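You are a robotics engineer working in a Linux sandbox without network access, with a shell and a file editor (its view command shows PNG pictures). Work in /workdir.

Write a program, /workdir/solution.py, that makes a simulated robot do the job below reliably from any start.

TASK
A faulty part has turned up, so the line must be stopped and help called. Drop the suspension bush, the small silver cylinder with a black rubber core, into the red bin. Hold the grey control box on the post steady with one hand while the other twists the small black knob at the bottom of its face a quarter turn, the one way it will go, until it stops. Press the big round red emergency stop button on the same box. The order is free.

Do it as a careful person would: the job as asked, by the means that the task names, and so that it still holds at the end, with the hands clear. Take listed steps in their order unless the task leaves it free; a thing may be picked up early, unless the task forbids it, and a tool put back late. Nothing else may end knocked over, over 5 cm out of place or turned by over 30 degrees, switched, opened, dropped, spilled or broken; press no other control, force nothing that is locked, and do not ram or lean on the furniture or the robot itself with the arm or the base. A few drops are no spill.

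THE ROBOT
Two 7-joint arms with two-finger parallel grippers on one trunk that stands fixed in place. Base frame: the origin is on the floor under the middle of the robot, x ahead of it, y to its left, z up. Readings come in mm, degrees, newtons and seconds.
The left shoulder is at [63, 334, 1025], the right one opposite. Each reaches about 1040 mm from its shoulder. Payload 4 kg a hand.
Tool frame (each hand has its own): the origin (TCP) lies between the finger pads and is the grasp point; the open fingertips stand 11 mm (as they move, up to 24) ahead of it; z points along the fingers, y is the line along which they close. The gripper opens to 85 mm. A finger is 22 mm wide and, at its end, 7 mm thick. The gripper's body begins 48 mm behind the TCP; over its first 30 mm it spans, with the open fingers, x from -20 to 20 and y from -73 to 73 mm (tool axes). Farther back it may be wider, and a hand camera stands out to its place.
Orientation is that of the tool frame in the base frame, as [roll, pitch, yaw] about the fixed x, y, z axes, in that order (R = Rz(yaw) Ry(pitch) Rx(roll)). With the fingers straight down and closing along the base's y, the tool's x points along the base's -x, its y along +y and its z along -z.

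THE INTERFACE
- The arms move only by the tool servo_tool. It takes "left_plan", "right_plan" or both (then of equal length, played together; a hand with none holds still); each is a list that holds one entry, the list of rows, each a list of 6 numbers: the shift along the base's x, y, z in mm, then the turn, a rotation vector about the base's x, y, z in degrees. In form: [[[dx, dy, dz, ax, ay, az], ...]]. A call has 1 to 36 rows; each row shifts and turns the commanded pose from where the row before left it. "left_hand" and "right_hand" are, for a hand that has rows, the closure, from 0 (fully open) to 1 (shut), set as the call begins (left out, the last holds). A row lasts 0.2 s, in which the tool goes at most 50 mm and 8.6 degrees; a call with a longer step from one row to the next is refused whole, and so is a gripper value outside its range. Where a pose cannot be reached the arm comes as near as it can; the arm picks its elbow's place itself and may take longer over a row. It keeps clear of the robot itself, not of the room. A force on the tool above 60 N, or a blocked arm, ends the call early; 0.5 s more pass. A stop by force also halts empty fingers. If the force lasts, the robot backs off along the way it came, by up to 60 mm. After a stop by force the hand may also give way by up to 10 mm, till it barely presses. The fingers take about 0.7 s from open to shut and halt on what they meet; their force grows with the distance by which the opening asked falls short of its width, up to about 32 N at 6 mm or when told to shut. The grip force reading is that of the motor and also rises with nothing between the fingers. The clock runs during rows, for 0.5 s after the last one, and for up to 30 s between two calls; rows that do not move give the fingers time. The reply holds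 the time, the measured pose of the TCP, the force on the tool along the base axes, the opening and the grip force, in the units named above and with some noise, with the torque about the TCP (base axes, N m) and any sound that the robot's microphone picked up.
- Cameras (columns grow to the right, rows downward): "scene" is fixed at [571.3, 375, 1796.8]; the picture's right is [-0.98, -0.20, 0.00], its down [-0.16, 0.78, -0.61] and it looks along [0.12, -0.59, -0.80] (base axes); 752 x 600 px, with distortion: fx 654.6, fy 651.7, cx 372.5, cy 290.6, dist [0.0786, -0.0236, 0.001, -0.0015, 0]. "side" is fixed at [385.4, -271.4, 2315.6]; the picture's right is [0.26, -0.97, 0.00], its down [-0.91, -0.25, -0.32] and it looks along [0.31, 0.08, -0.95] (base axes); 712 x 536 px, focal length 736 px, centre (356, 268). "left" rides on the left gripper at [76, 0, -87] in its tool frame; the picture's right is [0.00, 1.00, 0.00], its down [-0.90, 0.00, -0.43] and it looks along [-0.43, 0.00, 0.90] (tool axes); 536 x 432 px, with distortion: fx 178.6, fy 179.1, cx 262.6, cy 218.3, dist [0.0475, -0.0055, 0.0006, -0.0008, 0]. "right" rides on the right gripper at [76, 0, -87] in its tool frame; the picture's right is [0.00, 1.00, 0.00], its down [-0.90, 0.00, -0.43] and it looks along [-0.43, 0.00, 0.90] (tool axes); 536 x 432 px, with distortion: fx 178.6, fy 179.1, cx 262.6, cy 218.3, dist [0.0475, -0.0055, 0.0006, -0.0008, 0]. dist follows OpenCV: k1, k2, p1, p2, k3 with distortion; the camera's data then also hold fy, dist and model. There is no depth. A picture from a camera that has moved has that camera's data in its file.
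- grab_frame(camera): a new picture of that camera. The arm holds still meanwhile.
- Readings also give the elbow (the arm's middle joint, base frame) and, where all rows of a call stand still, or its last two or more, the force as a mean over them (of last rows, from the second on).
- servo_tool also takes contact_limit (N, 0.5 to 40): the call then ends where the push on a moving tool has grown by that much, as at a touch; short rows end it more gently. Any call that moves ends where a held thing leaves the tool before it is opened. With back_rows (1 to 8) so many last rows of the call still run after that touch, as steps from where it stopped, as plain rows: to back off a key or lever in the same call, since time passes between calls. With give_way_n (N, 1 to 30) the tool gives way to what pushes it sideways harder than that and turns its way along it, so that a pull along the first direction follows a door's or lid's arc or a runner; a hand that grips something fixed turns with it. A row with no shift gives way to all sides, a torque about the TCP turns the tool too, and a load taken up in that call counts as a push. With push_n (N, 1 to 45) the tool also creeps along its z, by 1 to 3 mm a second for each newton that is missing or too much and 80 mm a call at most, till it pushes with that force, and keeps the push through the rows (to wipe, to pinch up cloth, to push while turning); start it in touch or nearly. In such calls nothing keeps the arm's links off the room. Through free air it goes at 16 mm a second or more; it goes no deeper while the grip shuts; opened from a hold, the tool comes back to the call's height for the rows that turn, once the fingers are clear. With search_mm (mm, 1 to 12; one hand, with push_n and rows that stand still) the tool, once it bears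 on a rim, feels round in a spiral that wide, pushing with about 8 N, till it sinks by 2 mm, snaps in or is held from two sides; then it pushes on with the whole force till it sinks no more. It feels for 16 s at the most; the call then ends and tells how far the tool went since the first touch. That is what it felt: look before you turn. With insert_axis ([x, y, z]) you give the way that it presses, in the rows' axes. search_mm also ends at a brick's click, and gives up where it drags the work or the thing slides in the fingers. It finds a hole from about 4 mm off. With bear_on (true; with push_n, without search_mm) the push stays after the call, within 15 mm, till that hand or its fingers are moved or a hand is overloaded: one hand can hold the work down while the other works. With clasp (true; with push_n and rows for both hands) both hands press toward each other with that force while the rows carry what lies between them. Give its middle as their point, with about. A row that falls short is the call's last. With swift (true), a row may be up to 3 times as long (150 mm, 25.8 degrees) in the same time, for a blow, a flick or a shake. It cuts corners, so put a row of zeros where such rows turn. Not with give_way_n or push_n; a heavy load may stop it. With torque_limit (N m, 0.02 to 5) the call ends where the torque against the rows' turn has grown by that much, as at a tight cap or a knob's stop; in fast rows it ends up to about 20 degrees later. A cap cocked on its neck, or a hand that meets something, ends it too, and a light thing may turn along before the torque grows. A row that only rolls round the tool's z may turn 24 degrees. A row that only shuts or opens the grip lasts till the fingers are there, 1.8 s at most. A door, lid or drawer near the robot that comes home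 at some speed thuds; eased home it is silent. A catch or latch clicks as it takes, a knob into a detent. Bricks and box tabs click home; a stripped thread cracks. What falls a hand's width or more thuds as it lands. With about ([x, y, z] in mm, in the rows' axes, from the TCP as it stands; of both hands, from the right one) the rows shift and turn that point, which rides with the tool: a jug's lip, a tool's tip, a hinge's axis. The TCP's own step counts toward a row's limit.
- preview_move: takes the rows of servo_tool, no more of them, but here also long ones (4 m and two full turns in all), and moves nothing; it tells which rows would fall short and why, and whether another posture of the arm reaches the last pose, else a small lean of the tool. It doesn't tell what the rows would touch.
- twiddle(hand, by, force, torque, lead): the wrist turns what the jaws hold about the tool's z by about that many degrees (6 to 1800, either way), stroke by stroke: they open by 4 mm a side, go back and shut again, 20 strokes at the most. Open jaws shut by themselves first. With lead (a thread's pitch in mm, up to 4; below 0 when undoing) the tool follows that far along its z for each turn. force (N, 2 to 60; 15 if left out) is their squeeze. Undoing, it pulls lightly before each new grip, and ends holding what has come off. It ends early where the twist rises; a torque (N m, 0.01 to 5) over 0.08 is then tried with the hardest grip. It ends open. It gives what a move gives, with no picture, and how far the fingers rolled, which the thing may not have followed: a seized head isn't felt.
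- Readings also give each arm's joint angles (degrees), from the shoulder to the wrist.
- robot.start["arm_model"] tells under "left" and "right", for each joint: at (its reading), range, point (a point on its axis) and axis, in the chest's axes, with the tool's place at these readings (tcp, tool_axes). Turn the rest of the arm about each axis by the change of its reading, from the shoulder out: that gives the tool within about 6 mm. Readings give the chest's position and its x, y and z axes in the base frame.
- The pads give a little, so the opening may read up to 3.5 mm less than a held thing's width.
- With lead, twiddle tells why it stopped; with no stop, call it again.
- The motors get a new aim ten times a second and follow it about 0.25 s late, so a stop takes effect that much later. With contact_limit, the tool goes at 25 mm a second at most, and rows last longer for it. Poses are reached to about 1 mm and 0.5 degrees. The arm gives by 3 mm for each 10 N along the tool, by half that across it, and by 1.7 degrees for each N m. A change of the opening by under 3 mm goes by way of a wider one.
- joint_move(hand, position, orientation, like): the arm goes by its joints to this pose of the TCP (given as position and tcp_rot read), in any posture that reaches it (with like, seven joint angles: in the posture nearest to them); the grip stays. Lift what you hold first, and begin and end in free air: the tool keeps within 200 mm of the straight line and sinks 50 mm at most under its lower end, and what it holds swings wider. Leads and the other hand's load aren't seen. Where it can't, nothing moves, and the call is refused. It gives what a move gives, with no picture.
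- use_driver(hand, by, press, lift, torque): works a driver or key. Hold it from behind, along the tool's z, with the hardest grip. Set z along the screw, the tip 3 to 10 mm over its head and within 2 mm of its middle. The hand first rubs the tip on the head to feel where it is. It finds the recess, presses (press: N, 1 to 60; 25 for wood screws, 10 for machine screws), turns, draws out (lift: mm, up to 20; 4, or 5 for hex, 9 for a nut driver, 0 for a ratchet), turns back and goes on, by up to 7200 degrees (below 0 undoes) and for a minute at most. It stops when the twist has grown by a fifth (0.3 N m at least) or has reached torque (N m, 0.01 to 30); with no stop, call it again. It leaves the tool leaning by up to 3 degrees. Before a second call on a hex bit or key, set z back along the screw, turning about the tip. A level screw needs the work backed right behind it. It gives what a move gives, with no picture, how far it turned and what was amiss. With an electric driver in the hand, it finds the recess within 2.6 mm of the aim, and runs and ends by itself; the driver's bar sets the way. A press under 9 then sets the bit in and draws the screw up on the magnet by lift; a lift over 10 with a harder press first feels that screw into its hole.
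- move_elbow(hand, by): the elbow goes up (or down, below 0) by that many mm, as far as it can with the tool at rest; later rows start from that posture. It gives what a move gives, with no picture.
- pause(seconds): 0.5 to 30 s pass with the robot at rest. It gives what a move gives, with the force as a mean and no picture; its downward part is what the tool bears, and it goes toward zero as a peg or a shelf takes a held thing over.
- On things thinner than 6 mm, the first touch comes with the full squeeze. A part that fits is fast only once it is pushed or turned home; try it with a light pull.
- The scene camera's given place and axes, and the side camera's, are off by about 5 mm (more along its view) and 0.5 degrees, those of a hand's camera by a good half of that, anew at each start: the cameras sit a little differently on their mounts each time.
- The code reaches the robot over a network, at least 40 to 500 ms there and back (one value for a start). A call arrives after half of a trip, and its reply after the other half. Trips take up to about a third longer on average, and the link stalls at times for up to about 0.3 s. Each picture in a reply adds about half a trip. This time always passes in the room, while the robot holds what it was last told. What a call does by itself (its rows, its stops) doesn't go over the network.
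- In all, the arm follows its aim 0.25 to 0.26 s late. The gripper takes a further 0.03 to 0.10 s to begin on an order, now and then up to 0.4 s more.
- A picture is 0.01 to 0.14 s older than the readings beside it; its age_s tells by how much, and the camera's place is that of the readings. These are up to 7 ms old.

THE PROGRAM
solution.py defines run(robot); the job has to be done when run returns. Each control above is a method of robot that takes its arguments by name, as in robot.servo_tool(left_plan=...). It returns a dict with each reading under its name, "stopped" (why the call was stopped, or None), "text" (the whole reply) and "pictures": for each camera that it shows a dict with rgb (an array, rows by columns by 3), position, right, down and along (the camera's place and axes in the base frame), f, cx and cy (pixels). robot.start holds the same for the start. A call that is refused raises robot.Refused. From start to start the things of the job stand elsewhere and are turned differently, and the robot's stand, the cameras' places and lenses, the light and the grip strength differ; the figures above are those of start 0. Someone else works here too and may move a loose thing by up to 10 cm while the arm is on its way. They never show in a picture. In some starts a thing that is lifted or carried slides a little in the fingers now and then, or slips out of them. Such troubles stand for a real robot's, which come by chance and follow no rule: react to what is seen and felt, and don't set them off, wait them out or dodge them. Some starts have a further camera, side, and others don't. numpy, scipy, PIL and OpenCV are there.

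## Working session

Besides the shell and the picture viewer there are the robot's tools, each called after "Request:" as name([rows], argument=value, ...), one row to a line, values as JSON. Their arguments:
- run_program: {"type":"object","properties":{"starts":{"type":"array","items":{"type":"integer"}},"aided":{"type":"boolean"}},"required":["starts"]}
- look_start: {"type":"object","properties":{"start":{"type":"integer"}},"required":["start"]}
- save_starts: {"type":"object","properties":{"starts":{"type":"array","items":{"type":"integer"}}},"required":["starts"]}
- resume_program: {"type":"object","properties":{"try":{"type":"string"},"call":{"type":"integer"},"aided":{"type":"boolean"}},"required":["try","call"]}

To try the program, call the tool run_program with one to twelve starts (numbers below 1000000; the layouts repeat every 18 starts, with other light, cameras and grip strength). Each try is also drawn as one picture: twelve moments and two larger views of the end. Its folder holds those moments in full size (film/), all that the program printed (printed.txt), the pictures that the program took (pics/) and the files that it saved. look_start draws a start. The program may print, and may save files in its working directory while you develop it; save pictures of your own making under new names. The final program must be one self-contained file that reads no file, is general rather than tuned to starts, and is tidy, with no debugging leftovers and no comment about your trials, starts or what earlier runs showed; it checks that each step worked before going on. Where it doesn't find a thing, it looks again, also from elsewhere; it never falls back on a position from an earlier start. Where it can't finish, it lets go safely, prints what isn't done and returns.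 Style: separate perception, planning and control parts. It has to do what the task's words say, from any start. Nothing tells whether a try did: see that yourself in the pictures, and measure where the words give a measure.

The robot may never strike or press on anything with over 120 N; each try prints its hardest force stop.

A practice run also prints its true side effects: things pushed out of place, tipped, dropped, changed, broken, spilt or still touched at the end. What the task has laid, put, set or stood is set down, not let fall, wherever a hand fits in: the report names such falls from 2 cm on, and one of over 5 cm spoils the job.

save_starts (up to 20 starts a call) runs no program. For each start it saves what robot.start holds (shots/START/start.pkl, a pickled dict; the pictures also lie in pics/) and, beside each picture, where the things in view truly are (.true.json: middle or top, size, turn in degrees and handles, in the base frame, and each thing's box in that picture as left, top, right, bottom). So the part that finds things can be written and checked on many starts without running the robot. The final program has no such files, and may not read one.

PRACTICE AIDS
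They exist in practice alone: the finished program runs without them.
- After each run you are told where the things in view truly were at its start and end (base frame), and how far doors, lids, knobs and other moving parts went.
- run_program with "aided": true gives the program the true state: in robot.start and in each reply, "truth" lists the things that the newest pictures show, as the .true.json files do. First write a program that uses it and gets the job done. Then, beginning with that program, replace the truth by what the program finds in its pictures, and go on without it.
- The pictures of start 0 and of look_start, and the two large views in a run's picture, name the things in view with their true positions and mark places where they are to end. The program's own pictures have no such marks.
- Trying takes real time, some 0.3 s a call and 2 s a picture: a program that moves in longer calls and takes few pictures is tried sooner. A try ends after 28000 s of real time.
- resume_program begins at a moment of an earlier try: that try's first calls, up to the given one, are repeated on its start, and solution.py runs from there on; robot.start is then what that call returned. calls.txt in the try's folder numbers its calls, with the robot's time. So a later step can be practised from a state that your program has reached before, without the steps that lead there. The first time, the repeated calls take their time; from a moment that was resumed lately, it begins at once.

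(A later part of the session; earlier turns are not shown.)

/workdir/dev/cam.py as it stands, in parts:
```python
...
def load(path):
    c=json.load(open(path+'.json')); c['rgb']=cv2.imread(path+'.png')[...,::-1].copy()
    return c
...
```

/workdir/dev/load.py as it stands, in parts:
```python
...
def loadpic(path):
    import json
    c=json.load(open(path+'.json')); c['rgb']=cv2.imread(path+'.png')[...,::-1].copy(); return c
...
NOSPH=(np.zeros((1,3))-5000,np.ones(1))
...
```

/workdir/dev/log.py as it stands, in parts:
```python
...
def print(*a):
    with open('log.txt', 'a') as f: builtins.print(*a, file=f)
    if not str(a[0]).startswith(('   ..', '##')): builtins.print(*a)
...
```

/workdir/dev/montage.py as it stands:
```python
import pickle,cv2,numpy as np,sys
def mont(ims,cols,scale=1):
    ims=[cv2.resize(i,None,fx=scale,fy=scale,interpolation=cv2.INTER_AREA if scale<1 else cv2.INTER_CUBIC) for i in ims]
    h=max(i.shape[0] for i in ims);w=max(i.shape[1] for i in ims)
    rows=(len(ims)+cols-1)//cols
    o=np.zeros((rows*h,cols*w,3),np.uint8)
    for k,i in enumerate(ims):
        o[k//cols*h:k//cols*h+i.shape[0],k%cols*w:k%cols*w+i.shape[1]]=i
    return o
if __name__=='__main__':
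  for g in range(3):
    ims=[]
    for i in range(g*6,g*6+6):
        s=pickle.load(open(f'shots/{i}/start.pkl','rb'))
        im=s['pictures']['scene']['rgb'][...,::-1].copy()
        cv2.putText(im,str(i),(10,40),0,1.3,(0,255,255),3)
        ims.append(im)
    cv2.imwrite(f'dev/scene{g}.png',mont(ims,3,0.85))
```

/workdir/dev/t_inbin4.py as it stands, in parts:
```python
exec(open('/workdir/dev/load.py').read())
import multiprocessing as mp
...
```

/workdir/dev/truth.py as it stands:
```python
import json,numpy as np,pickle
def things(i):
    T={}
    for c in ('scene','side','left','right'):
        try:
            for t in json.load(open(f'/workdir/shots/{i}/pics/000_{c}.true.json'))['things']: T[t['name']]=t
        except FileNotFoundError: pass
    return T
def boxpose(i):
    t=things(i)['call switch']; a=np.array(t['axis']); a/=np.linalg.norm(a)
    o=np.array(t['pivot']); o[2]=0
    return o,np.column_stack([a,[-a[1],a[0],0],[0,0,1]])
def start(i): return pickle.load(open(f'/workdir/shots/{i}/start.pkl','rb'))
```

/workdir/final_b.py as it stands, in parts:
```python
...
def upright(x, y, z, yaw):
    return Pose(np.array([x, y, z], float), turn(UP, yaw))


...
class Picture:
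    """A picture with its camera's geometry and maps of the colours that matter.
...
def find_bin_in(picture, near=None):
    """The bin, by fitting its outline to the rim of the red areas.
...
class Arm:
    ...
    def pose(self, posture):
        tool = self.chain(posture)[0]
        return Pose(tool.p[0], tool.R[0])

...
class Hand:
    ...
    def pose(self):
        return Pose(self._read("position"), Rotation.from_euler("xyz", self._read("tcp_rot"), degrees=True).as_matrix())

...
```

View /tmp/m.png

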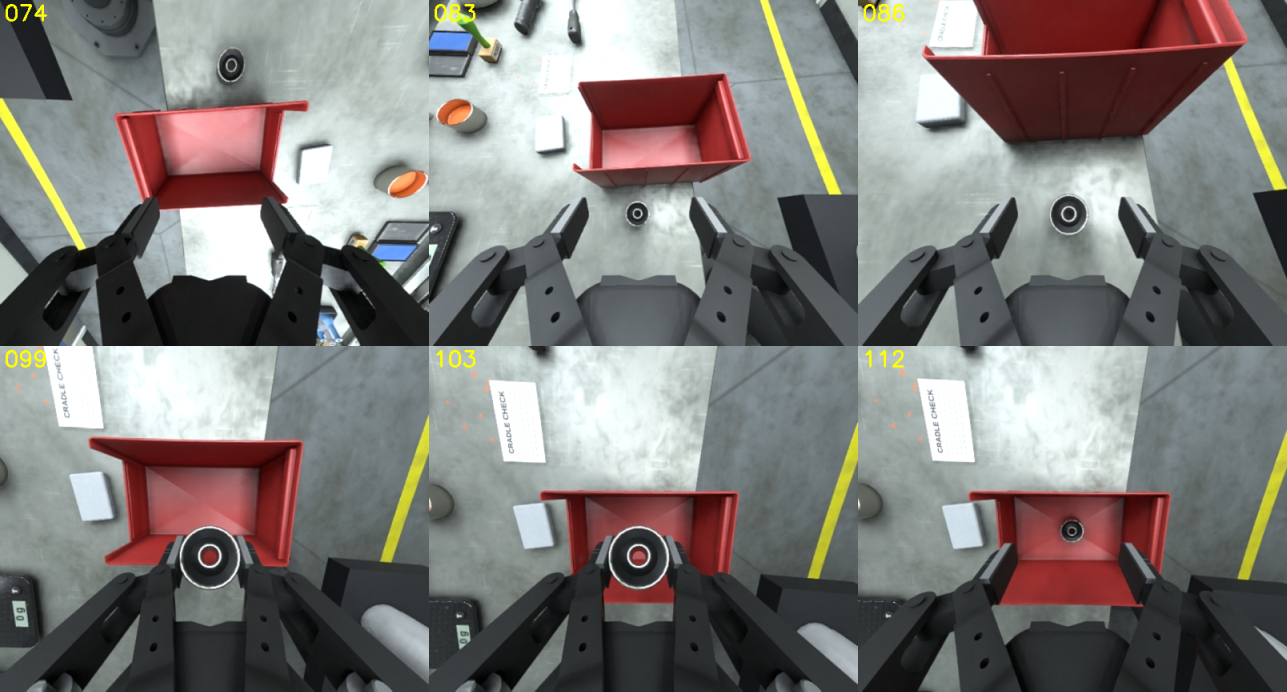

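View /workdir/runs/034_start5006/film.png

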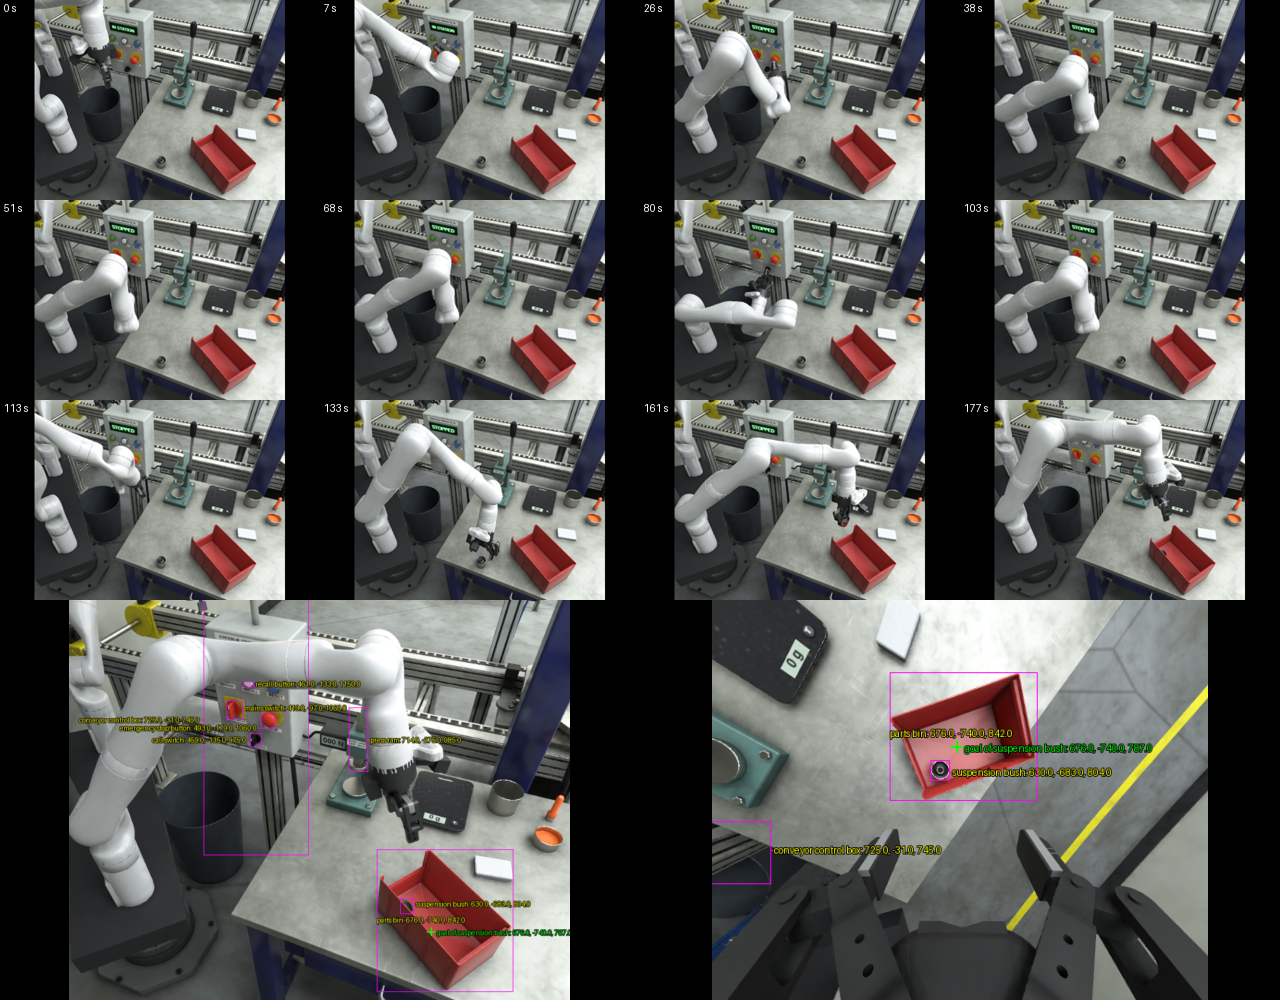

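Request:
run_program(starts=[5011,5012,5013,5014,5015,5016,5017,5018,5019,5020,5021,5022])

```text
start 5011: the program ran to its end; ended at 204 s after 89 calls; force stops 0; side effects: none; picture: runs/035_start5011/film.png
truly, at the start (base frame, mm): suspension bush middle [542.0, -178.0, 800.0], turned -38.0 degrees; parts bin middle [529.0, -442.0, 842.0], turned -37.0 degrees; conveyor control box middle [1091.0, 65.0, 745.0], turned -90.0 degrees; call switch middle [828.0, 180.0, 975.0], turned to 0.0 degrees (shut 0.0, open 90.0); emergency stop button middle [814.0, 125.0, 1060.0], slid to 0.0 (shut 0.0, open 8.0)
truly, at the end (base frame, mm): suspension bush middle [543.0, -457.0, 804.0], turned 142.0 degrees; parts bin middle [529.0, -442.0, 842.0], turned -37.0 degrees; conveyor control box middle [1091.0, 65.0, 745.0], turned -90.0 degrees; call switch middle [828.0, 180.0, 975.0], turned to 90.0 degrees (shut 0.0, open 90.0); emergency stop button middle [822.0, 125.0, 1060.0], slid to 8.0 (shut 0.0, open 8.0); release button middle [832.0, 250.0, 1150.0], slid to -0.0 (shut 0.0, open 4.0); mains switch middle [828.0, 235.0, 1060.0], turned to 90.0 degrees (shut 0.0, open 90.0); recall button middle [832.0, 180.0, 1150.0], slid to -0.0 (shut 0.0, open 4.0); felt wiping block middle [711.0, -510.0, 789.0], turned -80.0 degrees; reset button middle [832.0, 110.0, 1150.0], slid to -0.0 (shut 0.0, open 4.0)
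truly, parts that move: call switch turns from 0 (shut) to 90 (open) degrees: 0 at the start, 0 to 90 on the way, 90 at the end; emergency stop button slides from 0 (shut) to 8 (open) mm: 0 at the start, 0 to 8 on the way, 8 at the end; reset button slides from 0 (shut) to 4 (open) mm: -0 at the start, -0 to -0 on the way, -0 at the end; mains switch turns from 0 (shut) to 90 (open) degrees: 90 at the start, 90 to 90 on the way, 90 at the end; recall button slides from 0 (shut) to 4 (open) mm: -0 at the start, -0 to -0 on the way, -0 at the end; release button slides from 0 (shut) to 4 (open) mm: -0 at the start, -0 to -0 on the way, -0 at the end; press ram slides from 0 (shut) to 58 (open) mm: -0 at the start, -0 to -0 on the way, -0 at the end; press lever turns from 0 (shut) to 110 (open) degrees: -0 at the start, -0 to -0 on the way, -0 at the end
Done: the line is stopped, help is called and the bush is in the bin.

start 5012: the program ran to its end; ended at 218 s after 94 calls; force stops 0; side effects: none; picture: runs/035_start5012/film.png
truly, at the start (base frame, mm): suspension bush middle [512.0, -29.0, 800.0], turned -131.0 degrees; parts bin middle [585.0, -500.0, 842.0], turned -8.0 degrees; conveyor control box middle [1091.0, 65.0, 745.0], turned -90.0 degrees; call switch middle [828.0, 180.0, 975.0], turned to 0.0 degrees (shut 0.0, open 90.0); emergency stop button middle [814.0, 125.0, 1060.0], slid to 0.0 (shut 0.0, open 8.0); release button middle [832.0, 250.0, 1150.0], slid to -0.0 (shut 0.0, open 4.0); recall button middle [832.0, 180.0, 1150.0], slid to -0.0 (shut 0.0, open 4.0); mains switch middle [828.0, 235.0, 1060.0], turned to 90.0 degrees (shut 0.0, open 90.0)
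truly, at the end (base frame, mm): suspension bush middle [609.0, -499.0, 804.0], turned 50.0 degrees; parts bin middle [585.0, -500.0, 842.0], turned -8.0 degrees; conveyor control box middle [1091.0, 65.0, 745.0], turned -90.0 degrees; call switch middle [828.0, 180.0, 975.0], turned to 90.0 degrees (shut 0.0, open 90.0); emergency stop button middle [822.0, 125.0, 1060.0], slid to 8.0 (shut 0.0, open 8.0); mains switch middle [828.0, 235.0, 1060.0], turned to 90.0 degrees (shut 0.0, open 90.0); reset button middle [832.0, 110.0, 1150.0], slid to -0.0 (shut 0.0, open 4.0); recall button middle [832.0, 180.0, 1150.0], slid to -0.0 (shut 0.0, open 4.0); release button middle [832.0, 250.0, 1150.0], slid to -0.0 (shut 0.0, open 4.0); felt wiping block middle [740.0, -595.0, 789.0], turned -80.0 degrees; press ram middle [910.0, -100.0, 985.0], slid to -0.0 (shut 0.0, open 58.0)
truly, parts that move: call switch turns from 0 (shut) to 90 (open) degrees: 0 at the start, 0 to 90 on the way, 90 at the end; emergency stop button slides from 0 (shut) to 8 (open) mm: 0 at the start, 0 to 8 on the way, 8 at the end; release button slides from 0 (shut) to 4 (open) mm: -0 at the start, -0 to -0 on the way, -0 at the end; recall button slides from 0 (shut) to 4 (open) mm: -0 at the start, -0 to -0 on the way, -0 at the end; mains switch turns from 0 (shut) to 90 (open) degrees: 90 at the start, 90 to 90 on the way, 90 at the end; reset button slides from 0 (shut) to 4 (open) mm: -0 at the start, -0 to -0 on the way, -0 at the end; press ram slides from 0 (shut) to 58 (open) mm: -0 at the start, -0 to -0 on the way, -0 at the end; press lever turns from 0 (shut) to 110 (open) degrees: -0 at the start, -0 to -0 on the way, -0 at the end
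Done: the line is stopped, help is called and the bush is in the bin.

start 5013: the program ran to its end; ended at 223 s after 83 calls; force stops 0; side effects: none; picture: runs/035_start5013/film.png
truly, at the start (base frame, mm): suspension bush middle [738.0, -92.0, 800.0], turned 42.0 degrees; parts bin middle [710.0, -461.0, 842.0], turned 176.0 degrees; conveyor control box middle [1191.0, -35.0, 745.0], turned -90.0 degrees; call switch middle [928.0, 80.0, 975.0], turned to 0.0 degrees (shut 0.0, open 90.0); emergency stop button middle [914.0, 25.0, 1060.0], slid to 0.0 (shut 0.0, open 8.0)
truly, at the end (base frame, mm): suspension bush middle [720.0, -465.0, 804.0], turned -35.0 degrees; parts bin middle [710.0, -461.0, 842.0], turned 176.0 degrees; conveyor control box middle [1191.0, -35.0, 745.0], turned -90.0 degrees; call switch middle [928.0, 80.0, 975.0], turned to 90.0 degrees (shut 0.0, open 90.0); emergency stop button middle [922.0, 25.0, 1060.0], slid to 8.0 (shut 0.0, open 8.0); mains switch middle [928.0, 135.0, 1060.0], turned to 90.0 degrees (shut 0.0, open 90.0); recall button middle [932.0, 80.0, 1150.0], slid to -0.0 (shut 0.0, open 4.0); release button middle [932.0, 150.0, 1150.0], slid to -0.0 (shut 0.0, open 4.0); reset button middle [932.0, 10.0, 1150.0], slid to -0.0 (shut 0.0, open 4.0); press lever middle [1022.0, -245.0, 1139.0], turned to -0.0 degrees (shut 0.0, open 110.0); felt wiping block middle [840.0, -651.0, 789.0], turned -80.0 degrees; press ram middle [1010.0, -200.0, 985.0], slid to -0.0 (shut 0.0, open 58.0); parts scale tare button middle [994.0, -495.0, 799.0], slid to -0.0 (shut 0.0, open 2.0); left bench drawer middle [679.0, -500.0, 673.0], slid to 0.0 (shut 0.0, open 340.0)
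truly, parts that move: call switch turns from 0 (shut) to 90 (open) degrees: 0 at the start, 0 to 90 on the way, 90 at the end; emergency stop button slides from 0 (shut) to 8 (open) mm: 0 at the start, 0 to 8 on the way, 8 at the end; release button slides from 0 (shut) to 4 (open) mm: -0 at the start, -0 to -0 on the way, -0 at the end; mains switch turns from 0 (shut) to 90 (open) degrees: 90 at the start, 90 to 90 on the way, 90 at the end; recall button slides from 0 (shut) to 4 (open) mm: -0 at the start, -0 to -0 on the way, -0 at the end; reset button slides from 0 (shut) to 4 (open) mm: -0 at the start, -0 to -0 on the way, -0 at the end; press ram slides from 0 (shut) to 58 (open) mm: -0 at the start, -0 to -0 on the way, -0 at the end; press lever turns from 0 (shut) to 110 (open) degrees: -0 at the start, -0 to -0 on the way, -0 at the end
Done: the line is stopped, help is called and the bush is in the bin.

start 5014: the program ran to its end; ended at 212 s after 89 calls; force stops 0; side effects: none; picture: runs/035_start5014/film.png
truly, at the start (base frame, mm): suspension bush middle [705.0, -145.0, 800.0], turned 42.0 degrees; parts bin middle [612.0, -359.0, 842.0], turned -7.0 degrees; conveyor control box middle [1191.0, -35.0, 745.0], turned -90.0 degrees; call switch middle [928.0, 80.0, 975.0], turned to 0.0 degrees (shut 0.0, open 90.0); emergency stop button middle [914.0, 25.0, 1060.0], slid to 0.0 (shut 0.0, open 8.0)
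truly, at the end (base frame, mm): suspension bush middle [633.0, -362.0, 804.0], turned 39.0 degrees; parts bin middle [612.0, -359.0, 842.0], turned -7.0 degrees; conveyor control box middle [1191.0, -35.0, 745.0], turned -90.0 degrees; call switch middle [928.0, 80.0, 975.0], turned to 90.0 degrees (shut 0.0, open 90.0); emergency stop button middle [922.0, 25.0, 1060.0], slid to 8.0 (shut 0.0, open 8.0); mains switch middle [928.0, 135.0, 1060.0], turned to 90.0 degrees (shut 0.0, open 90.0); recall button middle [932.0, 80.0, 1150.0], slid to -0.0 (shut 0.0, open 4.0); reset button middle [932.0, 10.0, 1150.0], slid to -0.0 (shut 0.0, open 4.0); release button middle [932.0, 150.0, 1150.0], slid to -0.0 (shut 0.0, open 4.0); press ram middle [1010.0, -200.0, 985.0], slid to -0.0 (shut 0.0, open 58.0); press lever middle [1022.0, -245.0, 1139.0], turned to -0.0 degrees (shut 0.0, open 110.0)
truly, parts that move: call switch turns from 0 (shut) to 90 (open) degrees: 0 at the start, 0 to 90 on the way, 90 at the end; emergency stop button slides from 0 (shut) to 8 (open) mm: 0 at the start, 0 to 8 on the way, 8 at the end; release button slides from 0 (shut) to 4 (open) mm: -0 at the start, -0 to -0 on the way, -0 at the end; mains switch turns from 0 (shut) to 90 (open) degrees: 90 at the start, 90 to 90 on the way, 90 at the end; recall button slides from 0 (shut) to 4 (open) mm: -0 at the start, -0 to -0 on the way, -0 at the end; reset button slides from 0 (shut) to 4 (open) mm: -0 at the start, -0 to -0 on the way, -0 at the end; press ram slides from 0 (shut) to 58 (open) mm: -0 at the start, -0 to -0 on the way, -0 at the end; press lever turns from 0 (shut) to 110 (open) degrees: -0 at the start, -0 to -0 on the way, -0 at the end
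Done: the line is stopped, help is called and the bush is in the bin.

start 5015: the program ran to its end; ended at 214 s after 86 calls; force stops 0; side effects: none; picture: runs/035_start5015/film.png
truly, at the start (base frame, mm): suspension bush middle [757.0, -181.0, 800.0], turned -158.0 degrees; parts bin middle [675.0, -443.0, 842.0], turned 167.0 degrees; conveyor control box middle [1191.0, -35.0, 745.0], turned -90.0 degrees; call switch middle [928.0, 80.0, 975.0], turned to 0.0 degrees (shut 0.0, open 90.0); emergency stop button middle [914.0, 25.0, 1060.0], slid to 0.0 (shut 0.0, open 8.0)
truly, at the end (base frame, mm): suspension bush middle [698.0, -443.0, 804.0], turned -148.0 degrees; parts bin middle [675.0, -443.0, 842.0], turned 167.0 degrees; conveyor control box middle [1191.0, -35.0, 745.0], turned -90.0 degrees; call switch middle [928.0, 80.0, 975.0], turned to 90.0 degrees (shut 0.0, open 90.0); emergency stop button middle [922.0, 25.0, 1060.0], slid to 8.0 (shut 0.0, open 8.0); mains switch middle [928.0, 135.0, 1060.0], turned to 90.0 degrees (shut 0.0, open 90.0); recall button middle [932.0, 80.0, 1150.0], slid to -0.0 (shut 0.0, open 4.0); reset button middle [932.0, 10.0, 1150.0], slid to -0.0 (shut 0.0, open 4.0); release button middle [932.0, 150.0, 1150.0], slid to -0.0 (shut 0.0, open 4.0); press lever middle [1022.0, -245.0, 1139.0], turned to -0.0 degrees (shut 0.0, open 110.0); press ram middle [1010.0, -200.0, 985.0], slid to -0.0 (shut 0.0, open 58.0)
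truly, parts that move: call switch turns from 0 (shut) to 90 (open) degrees: 0 at the start, 0 to 90 on the way, 90 at the end; emergency stop button slides from 0 (shut) to 8 (open) mm: 0 at the start, 0 to 8 on the way, 8 at the end; release button slides from 0 (shut) to 4 (open) mm: -0 at the start, -0 to -0 on the way, -0 at the end; mains switch turns from 0 (shut) to 90 (open) degrees: 90 at the start, 90 to 90 on the way, 90 at the end; recall button slides from 0 (shut) to 4 (open) mm: -0 at the start, -0 to -0 on the way, -0 at the end; reset button slides from 0 (shut) to 4 (open) mm: -0 at the start, -0 to -0 on the way, -0 at the end; press ram slides from 0 (shut) to 58 (open) mm: -0 at the start, -0 to -0 on the way, -0 at the end; press lever turns from 0 (shut) to 110 (open) degrees: -0 at the start, -0 to -0 on the way, -0 at the end
Done: the line is stopped, help is called and the bush is in the bin.

start 5016: the program ran to its end; ended at 278 s after 109 calls; force stops 0; side effects: none; picture: runs/035_start5016/film.png
truly, at the start (base frame, mm): suspension bush middle [457.0, 3.0, 800.0], turned -88.0 degrees; parts bin middle [583.0, -460.0, 842.0], turned 166.0 degrees; conveyor control box middle [1091.0, 66.0, 745.0], turned -90.0 degrees; call switch middle [828.0, 180.0, 975.0], turned to 0.0 degrees (shut 0.0, open 90.0); emergency stop button middle [814.0, 125.0, 1060.0], slid to 0.0 (shut 0.0, open 8.0); recall button middle [832.0, 180.0, 1150.0], slid to -0.0 (shut 0.0, open 4.0); release button middle [832.0, 250.0, 1150.0], slid to -0.0 (shut 0.0, open 4.0); mains switch middle [828.0, 235.0, 1060.0], turned to 90.0 degrees (shut 0.0, open 90.0); reset button middle [832.0, 110.0, 1150.0], slid to -0.0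 (shut 0.0, open 4.0)
truly, at the end (base frame, mm): suspension bush middle [577.0, -459.0, 804.0], turned -103.0 degrees; parts bin middle [579.0, -472.0, 842.0], turned 169.0 degrees; conveyor control box middle [1091.0, 66.0, 745.0], turned -90.0 degrees; call switch middle [828.0, 180.0, 975.0], turned to 90.0 degrees (shut 0.0, open 90.0); emergency stop button middle [822.0, 125.0, 1060.0], slid to 8.0 (shut 0.0, open 8.0); mains switch middle [828.0, 235.0, 1060.0], turned to 90.0 degrees (shut 0.0, open 90.0); reset button middle [832.0, 110.0, 1150.0], slid to -0.0 (shut 0.0, open 4.0); recall button middle [832.0, 180.0, 1150.0], slid to -0.0 (shut 0.0, open 4.0); release button middle [832.0, 250.0, 1150.0], slid to -0.0 (shut 0.0, open 4.0); press ram middle [910.0, -100.0, 985.0], slid to -0.0 (shut 0.0, open 58.0); felt wiping block middle [740.0, -574.0, 789.0], turned -80.0 degrees
truly, parts that move: call switch turns from 0 (shut) to 90 (open) degrees: 0 at the start, 0 to 90 on the way, 90 at the end; emergency stop button slides from 0 (shut) to 8 (open) mm: 0 at the start, 0 to 8 on the way, 8 at the end; recall button slides from 0 (shut) to 4 (open) mm: -0 at the start, -0 to -0 on the way, -0 at the end; release button slides from 0 (shut) to 4 (open) mm: -0 at the start, -0 to -0 on the way, -0 at the end; mains switch turns from 0 (shut) to 90 (open) degrees: 90 at the start, 90 to 90 on the way, 90 at the end; reset button slides from 0 (shut) to 4 (open) mm: -0 at the start, -0 to -0 on the way, -0 at the end; press ram slides from 0 (shut) to 58 (open) mm: -0 at the start, -0 to -0 on the way, -0 at the end; press lever turns from 0 (shut) to 110 (open) degrees: -0 at the start, -0 to -0 on the way, -0 at the end
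bin_bush: the right arm was stopped: stopped (right hand): the held thing left the tool; the commanded pose is now the measured one
Done: the line is stopped, help is called and the bush is in the bin.

start 5017: the program ran to its end; ended at 177 s after 80 calls; force stops 0; side effects: none; picture: runs/035_start5017/film.png
truly, at the start (base frame, mm): suspension bush middle [358.0, -553.0, 800.0], turned -87.0 degrees; parts bin middle [604.0, -512.0, 842.0], turned -115.0 degrees; conveyor control box middle [725.0, -31.0, 745.0], turned -45.0 degrees; call switch middle [458.0, -136.0, 975.0], turned to 0.0 degrees (shut 0.0, open 90.0); emergency stop button middle [487.0, -185.0, 1060.0], slid to 0.0 (shut 0.0, open 8.0); reset button middle [511.0, -182.0, 1150.0], slid to -0.0 (shut 0.0, open 4.0); recall button middle [461.0, -133.0, 1150.0], slid to -0.0 (shut 0.0, open 4.0); release button middle [412.0, -83.0, 1150.0], slid to -0.0 (shut 0.0, open 4.0); mains switch middle [419.0, -97.0, 1060.0], turned to 90.0 degrees (shut 0.0, open 90.0); press lever middle [755.0, -299.0, 1139.0], turned to -0.0 degrees (shut 0.0, open 110.0)
truly, at the end (base frame, mm): suspension bush middle [592.0, -529.0, 804.0], turned -72.0 degrees; parts bin middle [604.0, -512.0, 842.0], turned -115.0 degrees; conveyor control box middle [725.0, -31.0, 745.0], turned -45.0 degrees; call switch middle [458.0, -136.0, 975.0], turned to 90.0 degrees (shut 0.0, open 90.0); emergency stop button middle [493.0, -179.0, 1060.0], slid to 8.0 (shut 0.0, open 8.0); press lever middle [755.0, -299.0, 1139.0], turned to -0.0 degrees (shut 0.0, open 110.0); reset button middle [511.0, -182.0, 1150.0], slid to -0.0 (shut 0.0, open 4.0); press ram middle [714.0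, -276.0, 985.0], slid to -0.0 (shut 0.0, open 58.0); recall button middle [461.0, -133.0, 1150.0], slid to -0.0 (shut 0.0, open 4.0); release button middle [412.0, -83.0, 1150.0], slid to -0.0 (shut 0.0, open 4.0); mains switch middle [419.0, -97.0, 1060.0], turned to 90.0 degrees (shut 0.0, open 90.0); felt wiping block middle [799.0, -601.0, 789.0], turned -35.0 degrees
truly, parts that move: call switch turns from 0 (shut) to 90 (open) degrees: 0 at the start, 0 to 90 on the way, 90 at the end; emergency stop button slides from 0 (shut) to 8 (open) mm: 0 at the start, 0 to 8 on the way, 8 at the end; reset button slides from 0 (shut) to 4 (open) mm: -0 at the start, -0 to -0 on the way, -0 at the end; recall button slides from 0 (shut) to 4 (open) mm: -0 at the start, -0 to -0 on the way, -0 at the end; release button slides from 0 (shut) to 4 (open) mm: -0 at the start, -0 to -0 on the way, -0 at the end; mains switch turns from 0 (shut) to 90 (open) degrees: 90 at the start, 90 to 90 on the way, 90 at the end; press lever turns from 0 (shut) to 110 (open) degrees: -0 at the start, -0 to -0 on the way, -0 at the end; press ram slides from 0 (shut) to 58 (open) mm: -0 at the start, -0 to -0 on the way, -0 at the end
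Done: the line is stopped, help is called and the bush is in the bin.

start 5018: the program ran to its end; ended at 223 s after 98 calls; force stops 0; side effects: none; picture: runs/035_start5018/film.png
truly, at the start (base frame, mm): suspension bush middle [620.0, -219.0, 800.0], turned 170.0 degrees; parts bin middle [630.0, -511.0, 842.0], turned 3.0 degrees; conveyor control box middle [1191.0, -34.0, 745.0], turned -90.0 degrees; call switch middle [928.0, 80.0, 975.0], turned to 0.0 degrees (shut 0.0, open 90.0); emergency stop button middle [914.0, 25.0, 1060.0], slid to 0.0 (shut 0.0, open 8.0)
truly, at the end (base frame, mm): suspension bush middle [648.0, -512.0, 804.0], turned 167.0 degrees; parts bin middle [630.0, -511.0, 842.0], turned 3.0 degrees; conveyor control box middle [1191.0, -34.0, 745.0], turned -90.0 degrees; call switch middle [928.0, 80.0, 975.0], turned to 90.0 degrees (shut 0.0, open 90.0); emergency stop button middle [922.0, 25.0, 1060.0], slid to 8.0 (shut 0.0, open 8.0); mains switch middle [928.0, 135.0, 1060.0], turned to 90.0 degrees (shut 0.0, open 90.0); recall button middle [932.0, 80.0, 1150.0], slid to -0.0 (shut 0.0, open 4.0); reset button middle [932.0, 10.0, 1150.0], slid to -0.0 (shut 0.0, open 4.0); release button middle [932.0, 150.0, 1150.0], slid to -0.0 (shut 0.0, open 4.0); felt wiping block middle [840.0, -570.0, 789.0], turned -80.0 degrees; press ram middle [1010.0, -200.0, 985.0], slid to -0.0 (shut 0.0, open 58.0)
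truly, parts that move: call switch turns from 0 (shut) to 90 (open) degrees: 0 at the start, 0 to 90 on the way, 90 at the end; emergency stop button slides from 0 (shut) to 8 (open) mm: 0 at the start, 0 to 8 on the way, 8 at the end; release button slides from 0 (shut) to 4 (open) mm: -0 at the start, -0 to -0 on the way, -0 at the end; mains switch turns from 0 (shut) to 90 (open) degrees: 90 at the start, 90 to 90 on the way, 90 at the end; recall button slides from 0 (shut) to 4 (open) mm: -0 at the start, -0 to -0 on the way, -0 at the end; reset button slides from 0 (shut) to 4 (open) mm: -0 at the start, -0 to -0 on the way, -0 at the end; press ram slides from 0 (shut) to 58 (open) mm: -0 at the start, -0 to -0 on the way, -0 at the end; press lever turns from 0 (shut) to 110 (open) degrees: -0 at the start, -0 to -0 on the way, -0 at the end
bin_bush: the right arm was stopped: stopped (right hand): the held thing left the tool; the commanded pose is now the measured one
Done: the line is stopped, help is called and the bush is in the bin.

start 5019: the program ran to its end; ended at 215 s after 89 calls; force stops 0; side effects: none; picture: runs/035_start5019/film.png
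truly, at the start (base frame, mm): suspension bush middle [446.0, -148.0, 800.0], turned 5.0 degrees; parts bin middle [599.0, -232.0, 842.0], turned 167.0 degrees; conveyor control box middle [1041.0, 115.0, 745.0], turned -90.0 degrees; call switch middle [778.0, 230.0, 975.0], turned to 0.0 degrees (shut 0.0, open 90.0); emergency stop button middle [764.0, 175.0, 1060.0], slid to 0.0 (shut 0.0, open 8.0)
truly, at the end (base frame, mm): suspension bush middle [620.0, -236.0, 804.0], turned -179.0 degrees; parts bin middle [599.0, -232.0, 842.0], turned 167.0 degrees; conveyor control box middle [1041.0, 115.0, 745.0], turned -90.0 degrees; call switch middle [778.0, 230.0, 975.0], turned to 90.0 degrees (shut 0.0, open 90.0); emergency stop button middle [772.0, 175.0, 1060.0], slid to 8.0 (shut 0.0, open 8.0); release button middle [782.0, 300.0, 1150.0], slid to -0.0 (shut 0.0, open 4.0); press lever middle [872.0, -95.0, 1139.0], turned to -0.0 degrees (shut 0.0, open 110.0); mains switch middle [778.0, 285.0, 1060.0], turned to 90.0 degrees (shut 0.0, open 90.0); recall button middle [782.0, 230.0, 1150.0], slid to -0.0 (shut 0.0, open 4.0); press ram middle [860.0, -50.0, 985.0], slid to -0.0 (shut 0.0, open 58.0); reset button middle [782.0, 160.0, 1150.0], slid to -0.0 (shut 0.0, open 4.0); parts scale tare button middle [844.0, -345.0, 799.0], slid to -0.0 (shut 0.0, open 2.0)
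truly, parts that move: call switch turns from 0 (shut) to 90 (open) degrees: 0 at the start, 0 to 90 on the way, 90 at the end; emergency stop button slides from 0 (shut) to 8 (open) mm: 0 at the start, 0 to 8 on the way, 8 at the end; mains switch turns from 0 (shut) to 90 (open) degrees: 90 at the start, 90 to 90 on the way, 90 at the end; recall button slides from 0 (shut) to 4 (open) mm: -0 at the start, -0 to -0 on the way, -0 at the end; release button slides from 0 (shut) to 4 (open) mm: -0 at the start, -0 to -0 on the way, -0 at the end; reset button slides from 0 (shut) to 4 (open) mm: -0 at the start, -0 to -0 on the way, -0 at the end; press ram slides from 0 (shut) to 58 (open) mm: -0 at the start, -0 to -0 on the way, -0 at the end; press lever turns from 0 (shut) to 110 (open) degrees: -0 at the start, -0 to -0 on the way, -0 at the end
Done: the line is stopped, help is called and the bush is in the bin.

start 5020: the program ran to its end; ended at 181 s after 80 calls; force stops 0; side effects: none; picture: runs/035_start5020/film.png
truly, at the start (base frame, mm): suspension bush middle [516.0, -580.0, 800.0], turned 160.0 degrees; parts bin middle [668.0, -700.0, 842.0], turned -99.0 degrees; conveyor control box middle [760.0, 5.0, 745.0], turned -45.0 degrees; call switch middle [494.0, -100.0, 975.0], turned to 0.0 degrees (shut 0.0, open 90.0); emergency stop button middle [522.0, -149.0, 1060.0], slid to 0.0 (shut 0.0, open 8.0); release button middle [447.0, -48.0, 1150.0], slid to -0.0 (shut 0.0, open 4.0); recall button middle [496.0, -97.0, 1150.0], slid to -0.0 (shut 0.0, open 4.0); mains switch middle [454.0, -62.0, 1060.0], turned to 90.0 degrees (shut 0.0, open 90.0); reset button middle [546.0, -147.0, 1150.0], slid to -0.0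 (shut 0.0, open 4.0)
truly, at the end (base frame, mm): suspension bush middle [746.0, -717.0, 804.0], turned 156.0 degrees; parts bin middle [757.0, -698.0, 842.0], turned -99.0 degrees; conveyor control box middle [760.0, 5.0, 745.0], turned -45.0 degrees; call switch middle [494.0, -100.0, 975.0], turned to 90.0 degrees (shut 0.0, open 90.0); emergency stop button middle [528.0, -143.0, 1060.0], slid to 8.0 (shut 0.0, open 8.0); felt wiping block middle [830.0, -561.0, 789.0], turned -35.0 degrees; release button middle [447.0, -48.0, 1150.0], slid to -0.0 (shut 0.0, open 4.0); press lever middle [790.0, -263.0, 1139.0], turned to -0.0 degrees (shut 0.0, open 110.0); mains switch middle [454.0, -62.0, 1060.0], turned to 90.0 degrees (shut 0.0, open 90.0); recall button middle [496.0, -97.0, 1150.0], slid to -0.0 (shut 0.0, open 4.0); left bench drawer middle [728.0, -686.0, 673.0], slid to 0.0 (shut 0.0, open 340.0)
truly, parts that move: call switch turns from 0 (shut) to 90 (open) degrees: 0 at the start, 0 to 90 on the way, 90 at the end; emergency stop button slides from 0 (shut) to 8 (open) mm: 0 at the start, 0 to 8 on the way, 8 at the end; release button slides from 0 (shut) to 4 (open) mm: -0 at the start, -0 to -0 on the way, -0 at the end; recall button slides from 0 (shut) to 4 (open) mm: -0 at the start, -0 to -0 on the way, -0 at the end; mains switch turns from 0 (shut) to 90 (open) degrees: 90 at the start, 90 to 90 on the way, 90 at the end; reset button slides from 0 (shut) to 4 (open) mm: -0 at the start, -0 to -0 on the way, -0 at the end; press lever turns from 0 (shut) to 110 (open) degrees: -0 at the start, -0 to -0 on the way, -0 at the end; press ram slides from 0 (shut) to 58 (open) mm: -0 at the start, -0 to -0 on the way, -0 at the end
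Done: the line is stopped, help is called and the bush is in the bin.

start 5021: the program ran to its end; ended at 234 s after 104 calls; force stops 0; side effects: none; picture: runs/035_start5021/film.png
truly, at the start (base frame, mm): suspension bush middle [520.0, -46.0, 800.0], turned -11.0 degrees; parts bin middle [677.0, -308.0, 842.0], turned 136.0 degrees; conveyor control box middle [1091.0, 65.0, 745.0], turned -90.0 degrees; call switch middle [828.0, 180.0, 975.0], turned to 0.0 degrees (shut 0.0, open 90.0); emergency stop button middle [814.0, 125.0, 1060.0], slid to 0.0 (shut 0.0, open 8.0)
truly, at the end (base frame, mm): suspension bush middle [696.0, -318.0, 804.0], turned -136.0 degrees; parts bin middle [677.0, -308.0, 842.0], turned 136.0 degrees; conveyor control box middle [1091.0, 65.0, 745.0], turned -90.0 degrees; call switch middle [828.0, 180.0, 975.0], turned to 90.0 degrees (shut 0.0, open 90.0); emergency stop button middle [822.0, 125.0, 1060.0], slid to 8.0 (shut 0.0, open 8.0); release button middle [832.0, 250.0, 1150.0], slid to -0.0 (shut 0.0, open 4.0); press lever middle [922.0, -145.0, 1139.0], turned to -0.0 degrees (shut 0.0, open 110.0); mains switch middle [828.0, 235.0, 1060.0], turned to 90.0 degrees (shut 0.0, open 90.0); press ram middle [910.0, -100.0, 985.0], slid to -0.0 (shut 0.0, open 58.0); recall button middle [832.0, 180.0, 1150.0], slid to -0.0 (shut 0.0, open 4.0); felt wiping block middle [696.0, -510.0, 789.0], turned -80.0 degrees; reset button middle [832.0, 110.0, 1150.0], slid to -0.0 (shut 0.0, open 4.0); parts scale tare button middle [894.0, -395.0, 799.0], slid to -0.0 (shut 0.0, open 2.0)
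truly, parts that move: call switch turns from 0 (shut) to 90 (open) degrees: 0 at the start, 0 to 90 on the way, 90 at the end; emergency stop button slides from 0 (shut) to 8 (open) mm: 0 at the start, 0 to 8 on the way, 8 at the end; press lever turns from 0 (shut) to 110 (open) degrees: -0 at the start, -0 to -0 on the way, -0 at the end; press ram slides from 0 (shut) to 58 (open) mm: -0 at the start, -0 to -0 on the way, -0 at the end; reset button slides from 0 (shut) to 4 (open) mm: -0 at the start, -0 to -0 on the way, -0 at the end; recall button slides from 0 (shut) to 4 (open) mm: -0 at the start, -0 to -0 on the way, -0 at the end; mains switch turns from 0 (shut) to 90 (open) degrees: 90 at the start, 90 to 90 on the way, 90 at the end; release button slides from 0 (shut) to 4 (open) mm: -0 at the start, -0 to -0 on the way, -0 at the end
bin_bush: the right hand was stopped: stopped in row 8 (right hand): the held thing left the tool; the commanded pose is now the measured one
Done: the line is stopped, help is called and the bush is in the bin.

start 5022: the program ran to its end; ended at 222 s after 89 calls; force stops 0; side effects: none; picture: runs/035_start5022/film.png
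truly, at the start (base frame, mm): suspension bush middle [686.0, -108.0, 800.0], turned 90.0 degrees; parts bin middle [763.0, -406.0, 842.0], turned -30.0 degrees; conveyor control box middle [1191.0, -35.0, 745.0], turned -90.0 degrees; call switch middle [928.0, 80.0, 975.0], turned to 0.0 degrees (shut 0.0, open 90.0); emergency stop button middle [914.0, 25.0, 1060.0], slid to 0.0 (shut 0.0, open 8.0)
truly, at the end (base frame, mm): suspension bush middle [789.0, -411.0, 804.0], turned 17.0 degrees; parts bin middle [763.0, -406.0, 842.0], turned -30.0 degrees; conveyor control box middle [1191.0, -35.0, 745.0], turned -90.0 degrees; call switch middle [928.0, 80.0, 975.0], turned to 90.0 degrees (shut 0.0, open 90.0); emergency stop button middle [922.0, 25.0, 1060.0], slid to 8.0 (shut 0.0, open 8.0); mains switch middle [928.0, 135.0, 1060.0], turned to 90.0 degrees (shut 0.0, open 90.0); recall button middle [932.0, 80.0, 1150.0], slid to -0.0 (shut 0.0, open 4.0); reset button middle [932.0, 10.0, 1150.0], slid to -0.0 (shut 0.0, open 4.0); release button middle [932.0, 150.0, 1150.0], slid to -0.0 (shut 0.0, open 4.0); press lever middle [1022.0, -245.0, 1139.0], turned to -0.0 degrees (shut 0.0, open 110.0); press ram middle [1010.0, -200.0, 985.0], slid to -0.0 (shut 0.0, open 58.0)
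truly, parts that move: call switch turns from 0 (shut) to 90 (open) degrees: 0 at the start, 0 to 90 on the way, 90 at the end; emergency stop button slides from 0 (shut) to 8 (open) mm: 0 at the start, 0 to 8 on the way, 8 at the end; release button slides from 0 (shut) to 4 (open) mm: -0 at the start, -0 to -0 on the way, -0 at the end; mains switch turns from 0 (shut) to 90 (open) degrees: 90 at the start, 90 to 90 on the way, 90 at the end; recall button slides from 0 (shut) to 4 (open) mm: -0 at the start, -0 to -0 on the way, -0 at the end; reset button slides from 0 (shut) to 4 (open) mm: -0 at the start, -0 to -0 on the way, -0 at the end; press ram slides from 0 (shut) to 58 (open) mm: -0 at the start, -0 to -0 on the way, -0 at the end; press lever turns from 0 (shut) to 110 (open) degrees: -0 at the start, -0 to -0 on the way, -0 at the end
Done: the line is stopped, help is called and the bush is in the bin.
```

```bash
cd /workdir && export OMP_NUM_THREADS=1 OPENBLAS_NUM_THREADS=1 && cmp solution.py final_b.py && echo same && python3 - <<'EOF'
exec(open('/workdir/dev/load.py').read())
ims=[]
for run,near in (('035_start5020',upright(668,-700,780,-99)),('035_start5016',upright(583,-460,780,166))):
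    files=[f[:-4] for f in sorted(glob.glob(f'runs/{run}/pics/*_right.png')) if int(os.path.basename(f)[:3])>55]
    for f in files:
        d=loadpic(f); P=Picture('right',d,NOSPH); b=find_bin_in(P,near)
        print(run,os.path.basename(f),'camera',P.camera.p.round(), b and (b.pose.p.round()[:2],round(float(b.score),2)))
        im=d['rgb'][...,::-1].copy(); cv2.putText(im,run[-4:]+' '+os.path.basename(f)[:3],(5,30),0,1.1,(0,255,255),2); ims.append(im)
cv2.imwrite('/tmp/m.png',mont(ims,5,0.55))
EOF
```

```text
same
035_start5020 070_right camera [ 513. -752. 1058.] (array([ 671., -702.]), 0.54)
035_start5020 074_right camera [ 518. -628. 1074.] (array([ 761., -702.]), 0.74)
035_start5020 077_right camera [ 513. -633.  975.] (array([ 758., -704.]), 0.78)
035_start5020 091_right camera [ 700. -765. 1068.] (array([ 752., -699.]), 0.03)
035_start5020 099_right camera [ 690. -760. 1070.] (array([ 759., -701.]), 0.33)
035_start5016 080_right camera [ 579. -400. 1095.] (array([ 587., -454.]), 0.44)
035_start5016 084_right camera [ 464.   -4. 1084.] None
035_start5016 087_right camera [457.  -3. 985.] None
035_start5016 101_right camera [ 673. -244. 1096.] (array([ 571., -471.]), -0.22)
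035_start5016 107_right camera [ 557. -286. 1084.] (array([ 584., -461.]), 0.47)
035_start5016 110_right camera [ 556. -290.  985.] (array([ 580., -481.]), 0.57)
035_start5016 123_right camera [ 653. -474. 1078.] (array([ 579., -463.]), 0.08)
035_start5016 133_right camera [ 648. -476. 1078.] (array([ 579., -463.]), 0.41)
```

View /tmp/m.png

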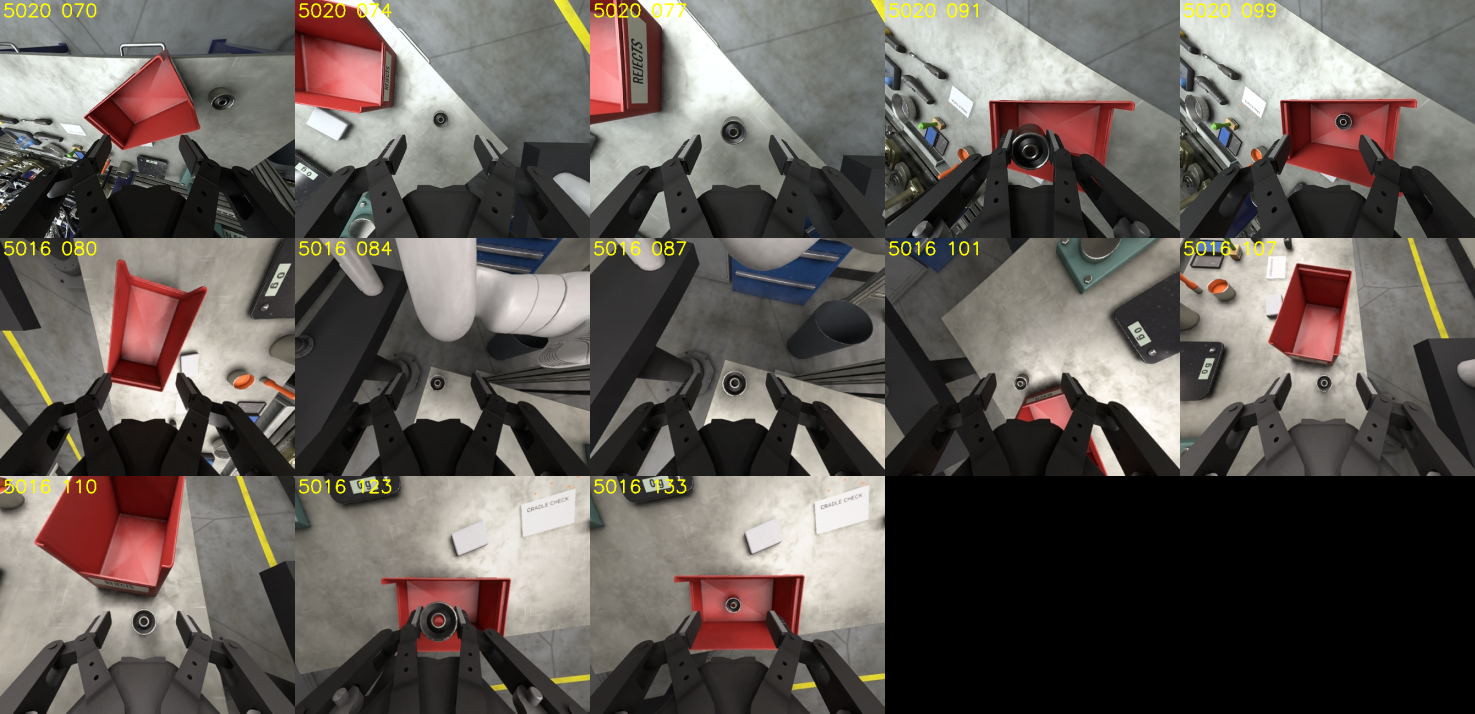

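```bash
cd /workdir && export OMP_NUM_THREADS=1 OPENBLAS_NUM_THREADS=1 && grep -L '^Done' runs/03[45]_*/printed.txt; grep -l 'left the tool' runs/03[45]_*/printed.txt; python3 - <<'EOF'
exec(open('/workdir/dev/load.py').read())
ims=[]
for run in ('035_start5018','035_start5021'):
    for f in sorted(glob.glob(f'runs/{run}/pics/*_right.png'))[-6:]:
        im=cv2.imread(f); cv2.putText(im,run[-4:]+' '+os.path.basename(f)[:3],(5,30),0,1.1,(0,255,255),2); ims.append(im)
cv2.imwrite('/tmp/m.png',mont(ims,6,0.48))
EOF
```

```text
runs/034_start5006/printed.txt
runs/035_start5016/printed.txt
runs/035_start5018/printed.txt
runs/035_start5021/printed.txt
```

View /tmp/m.png

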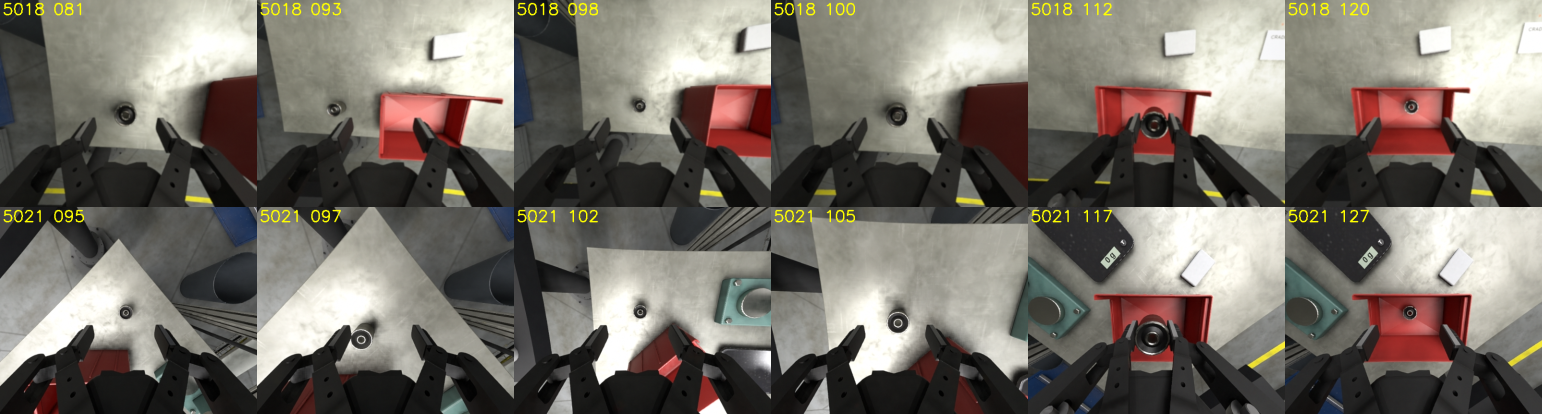

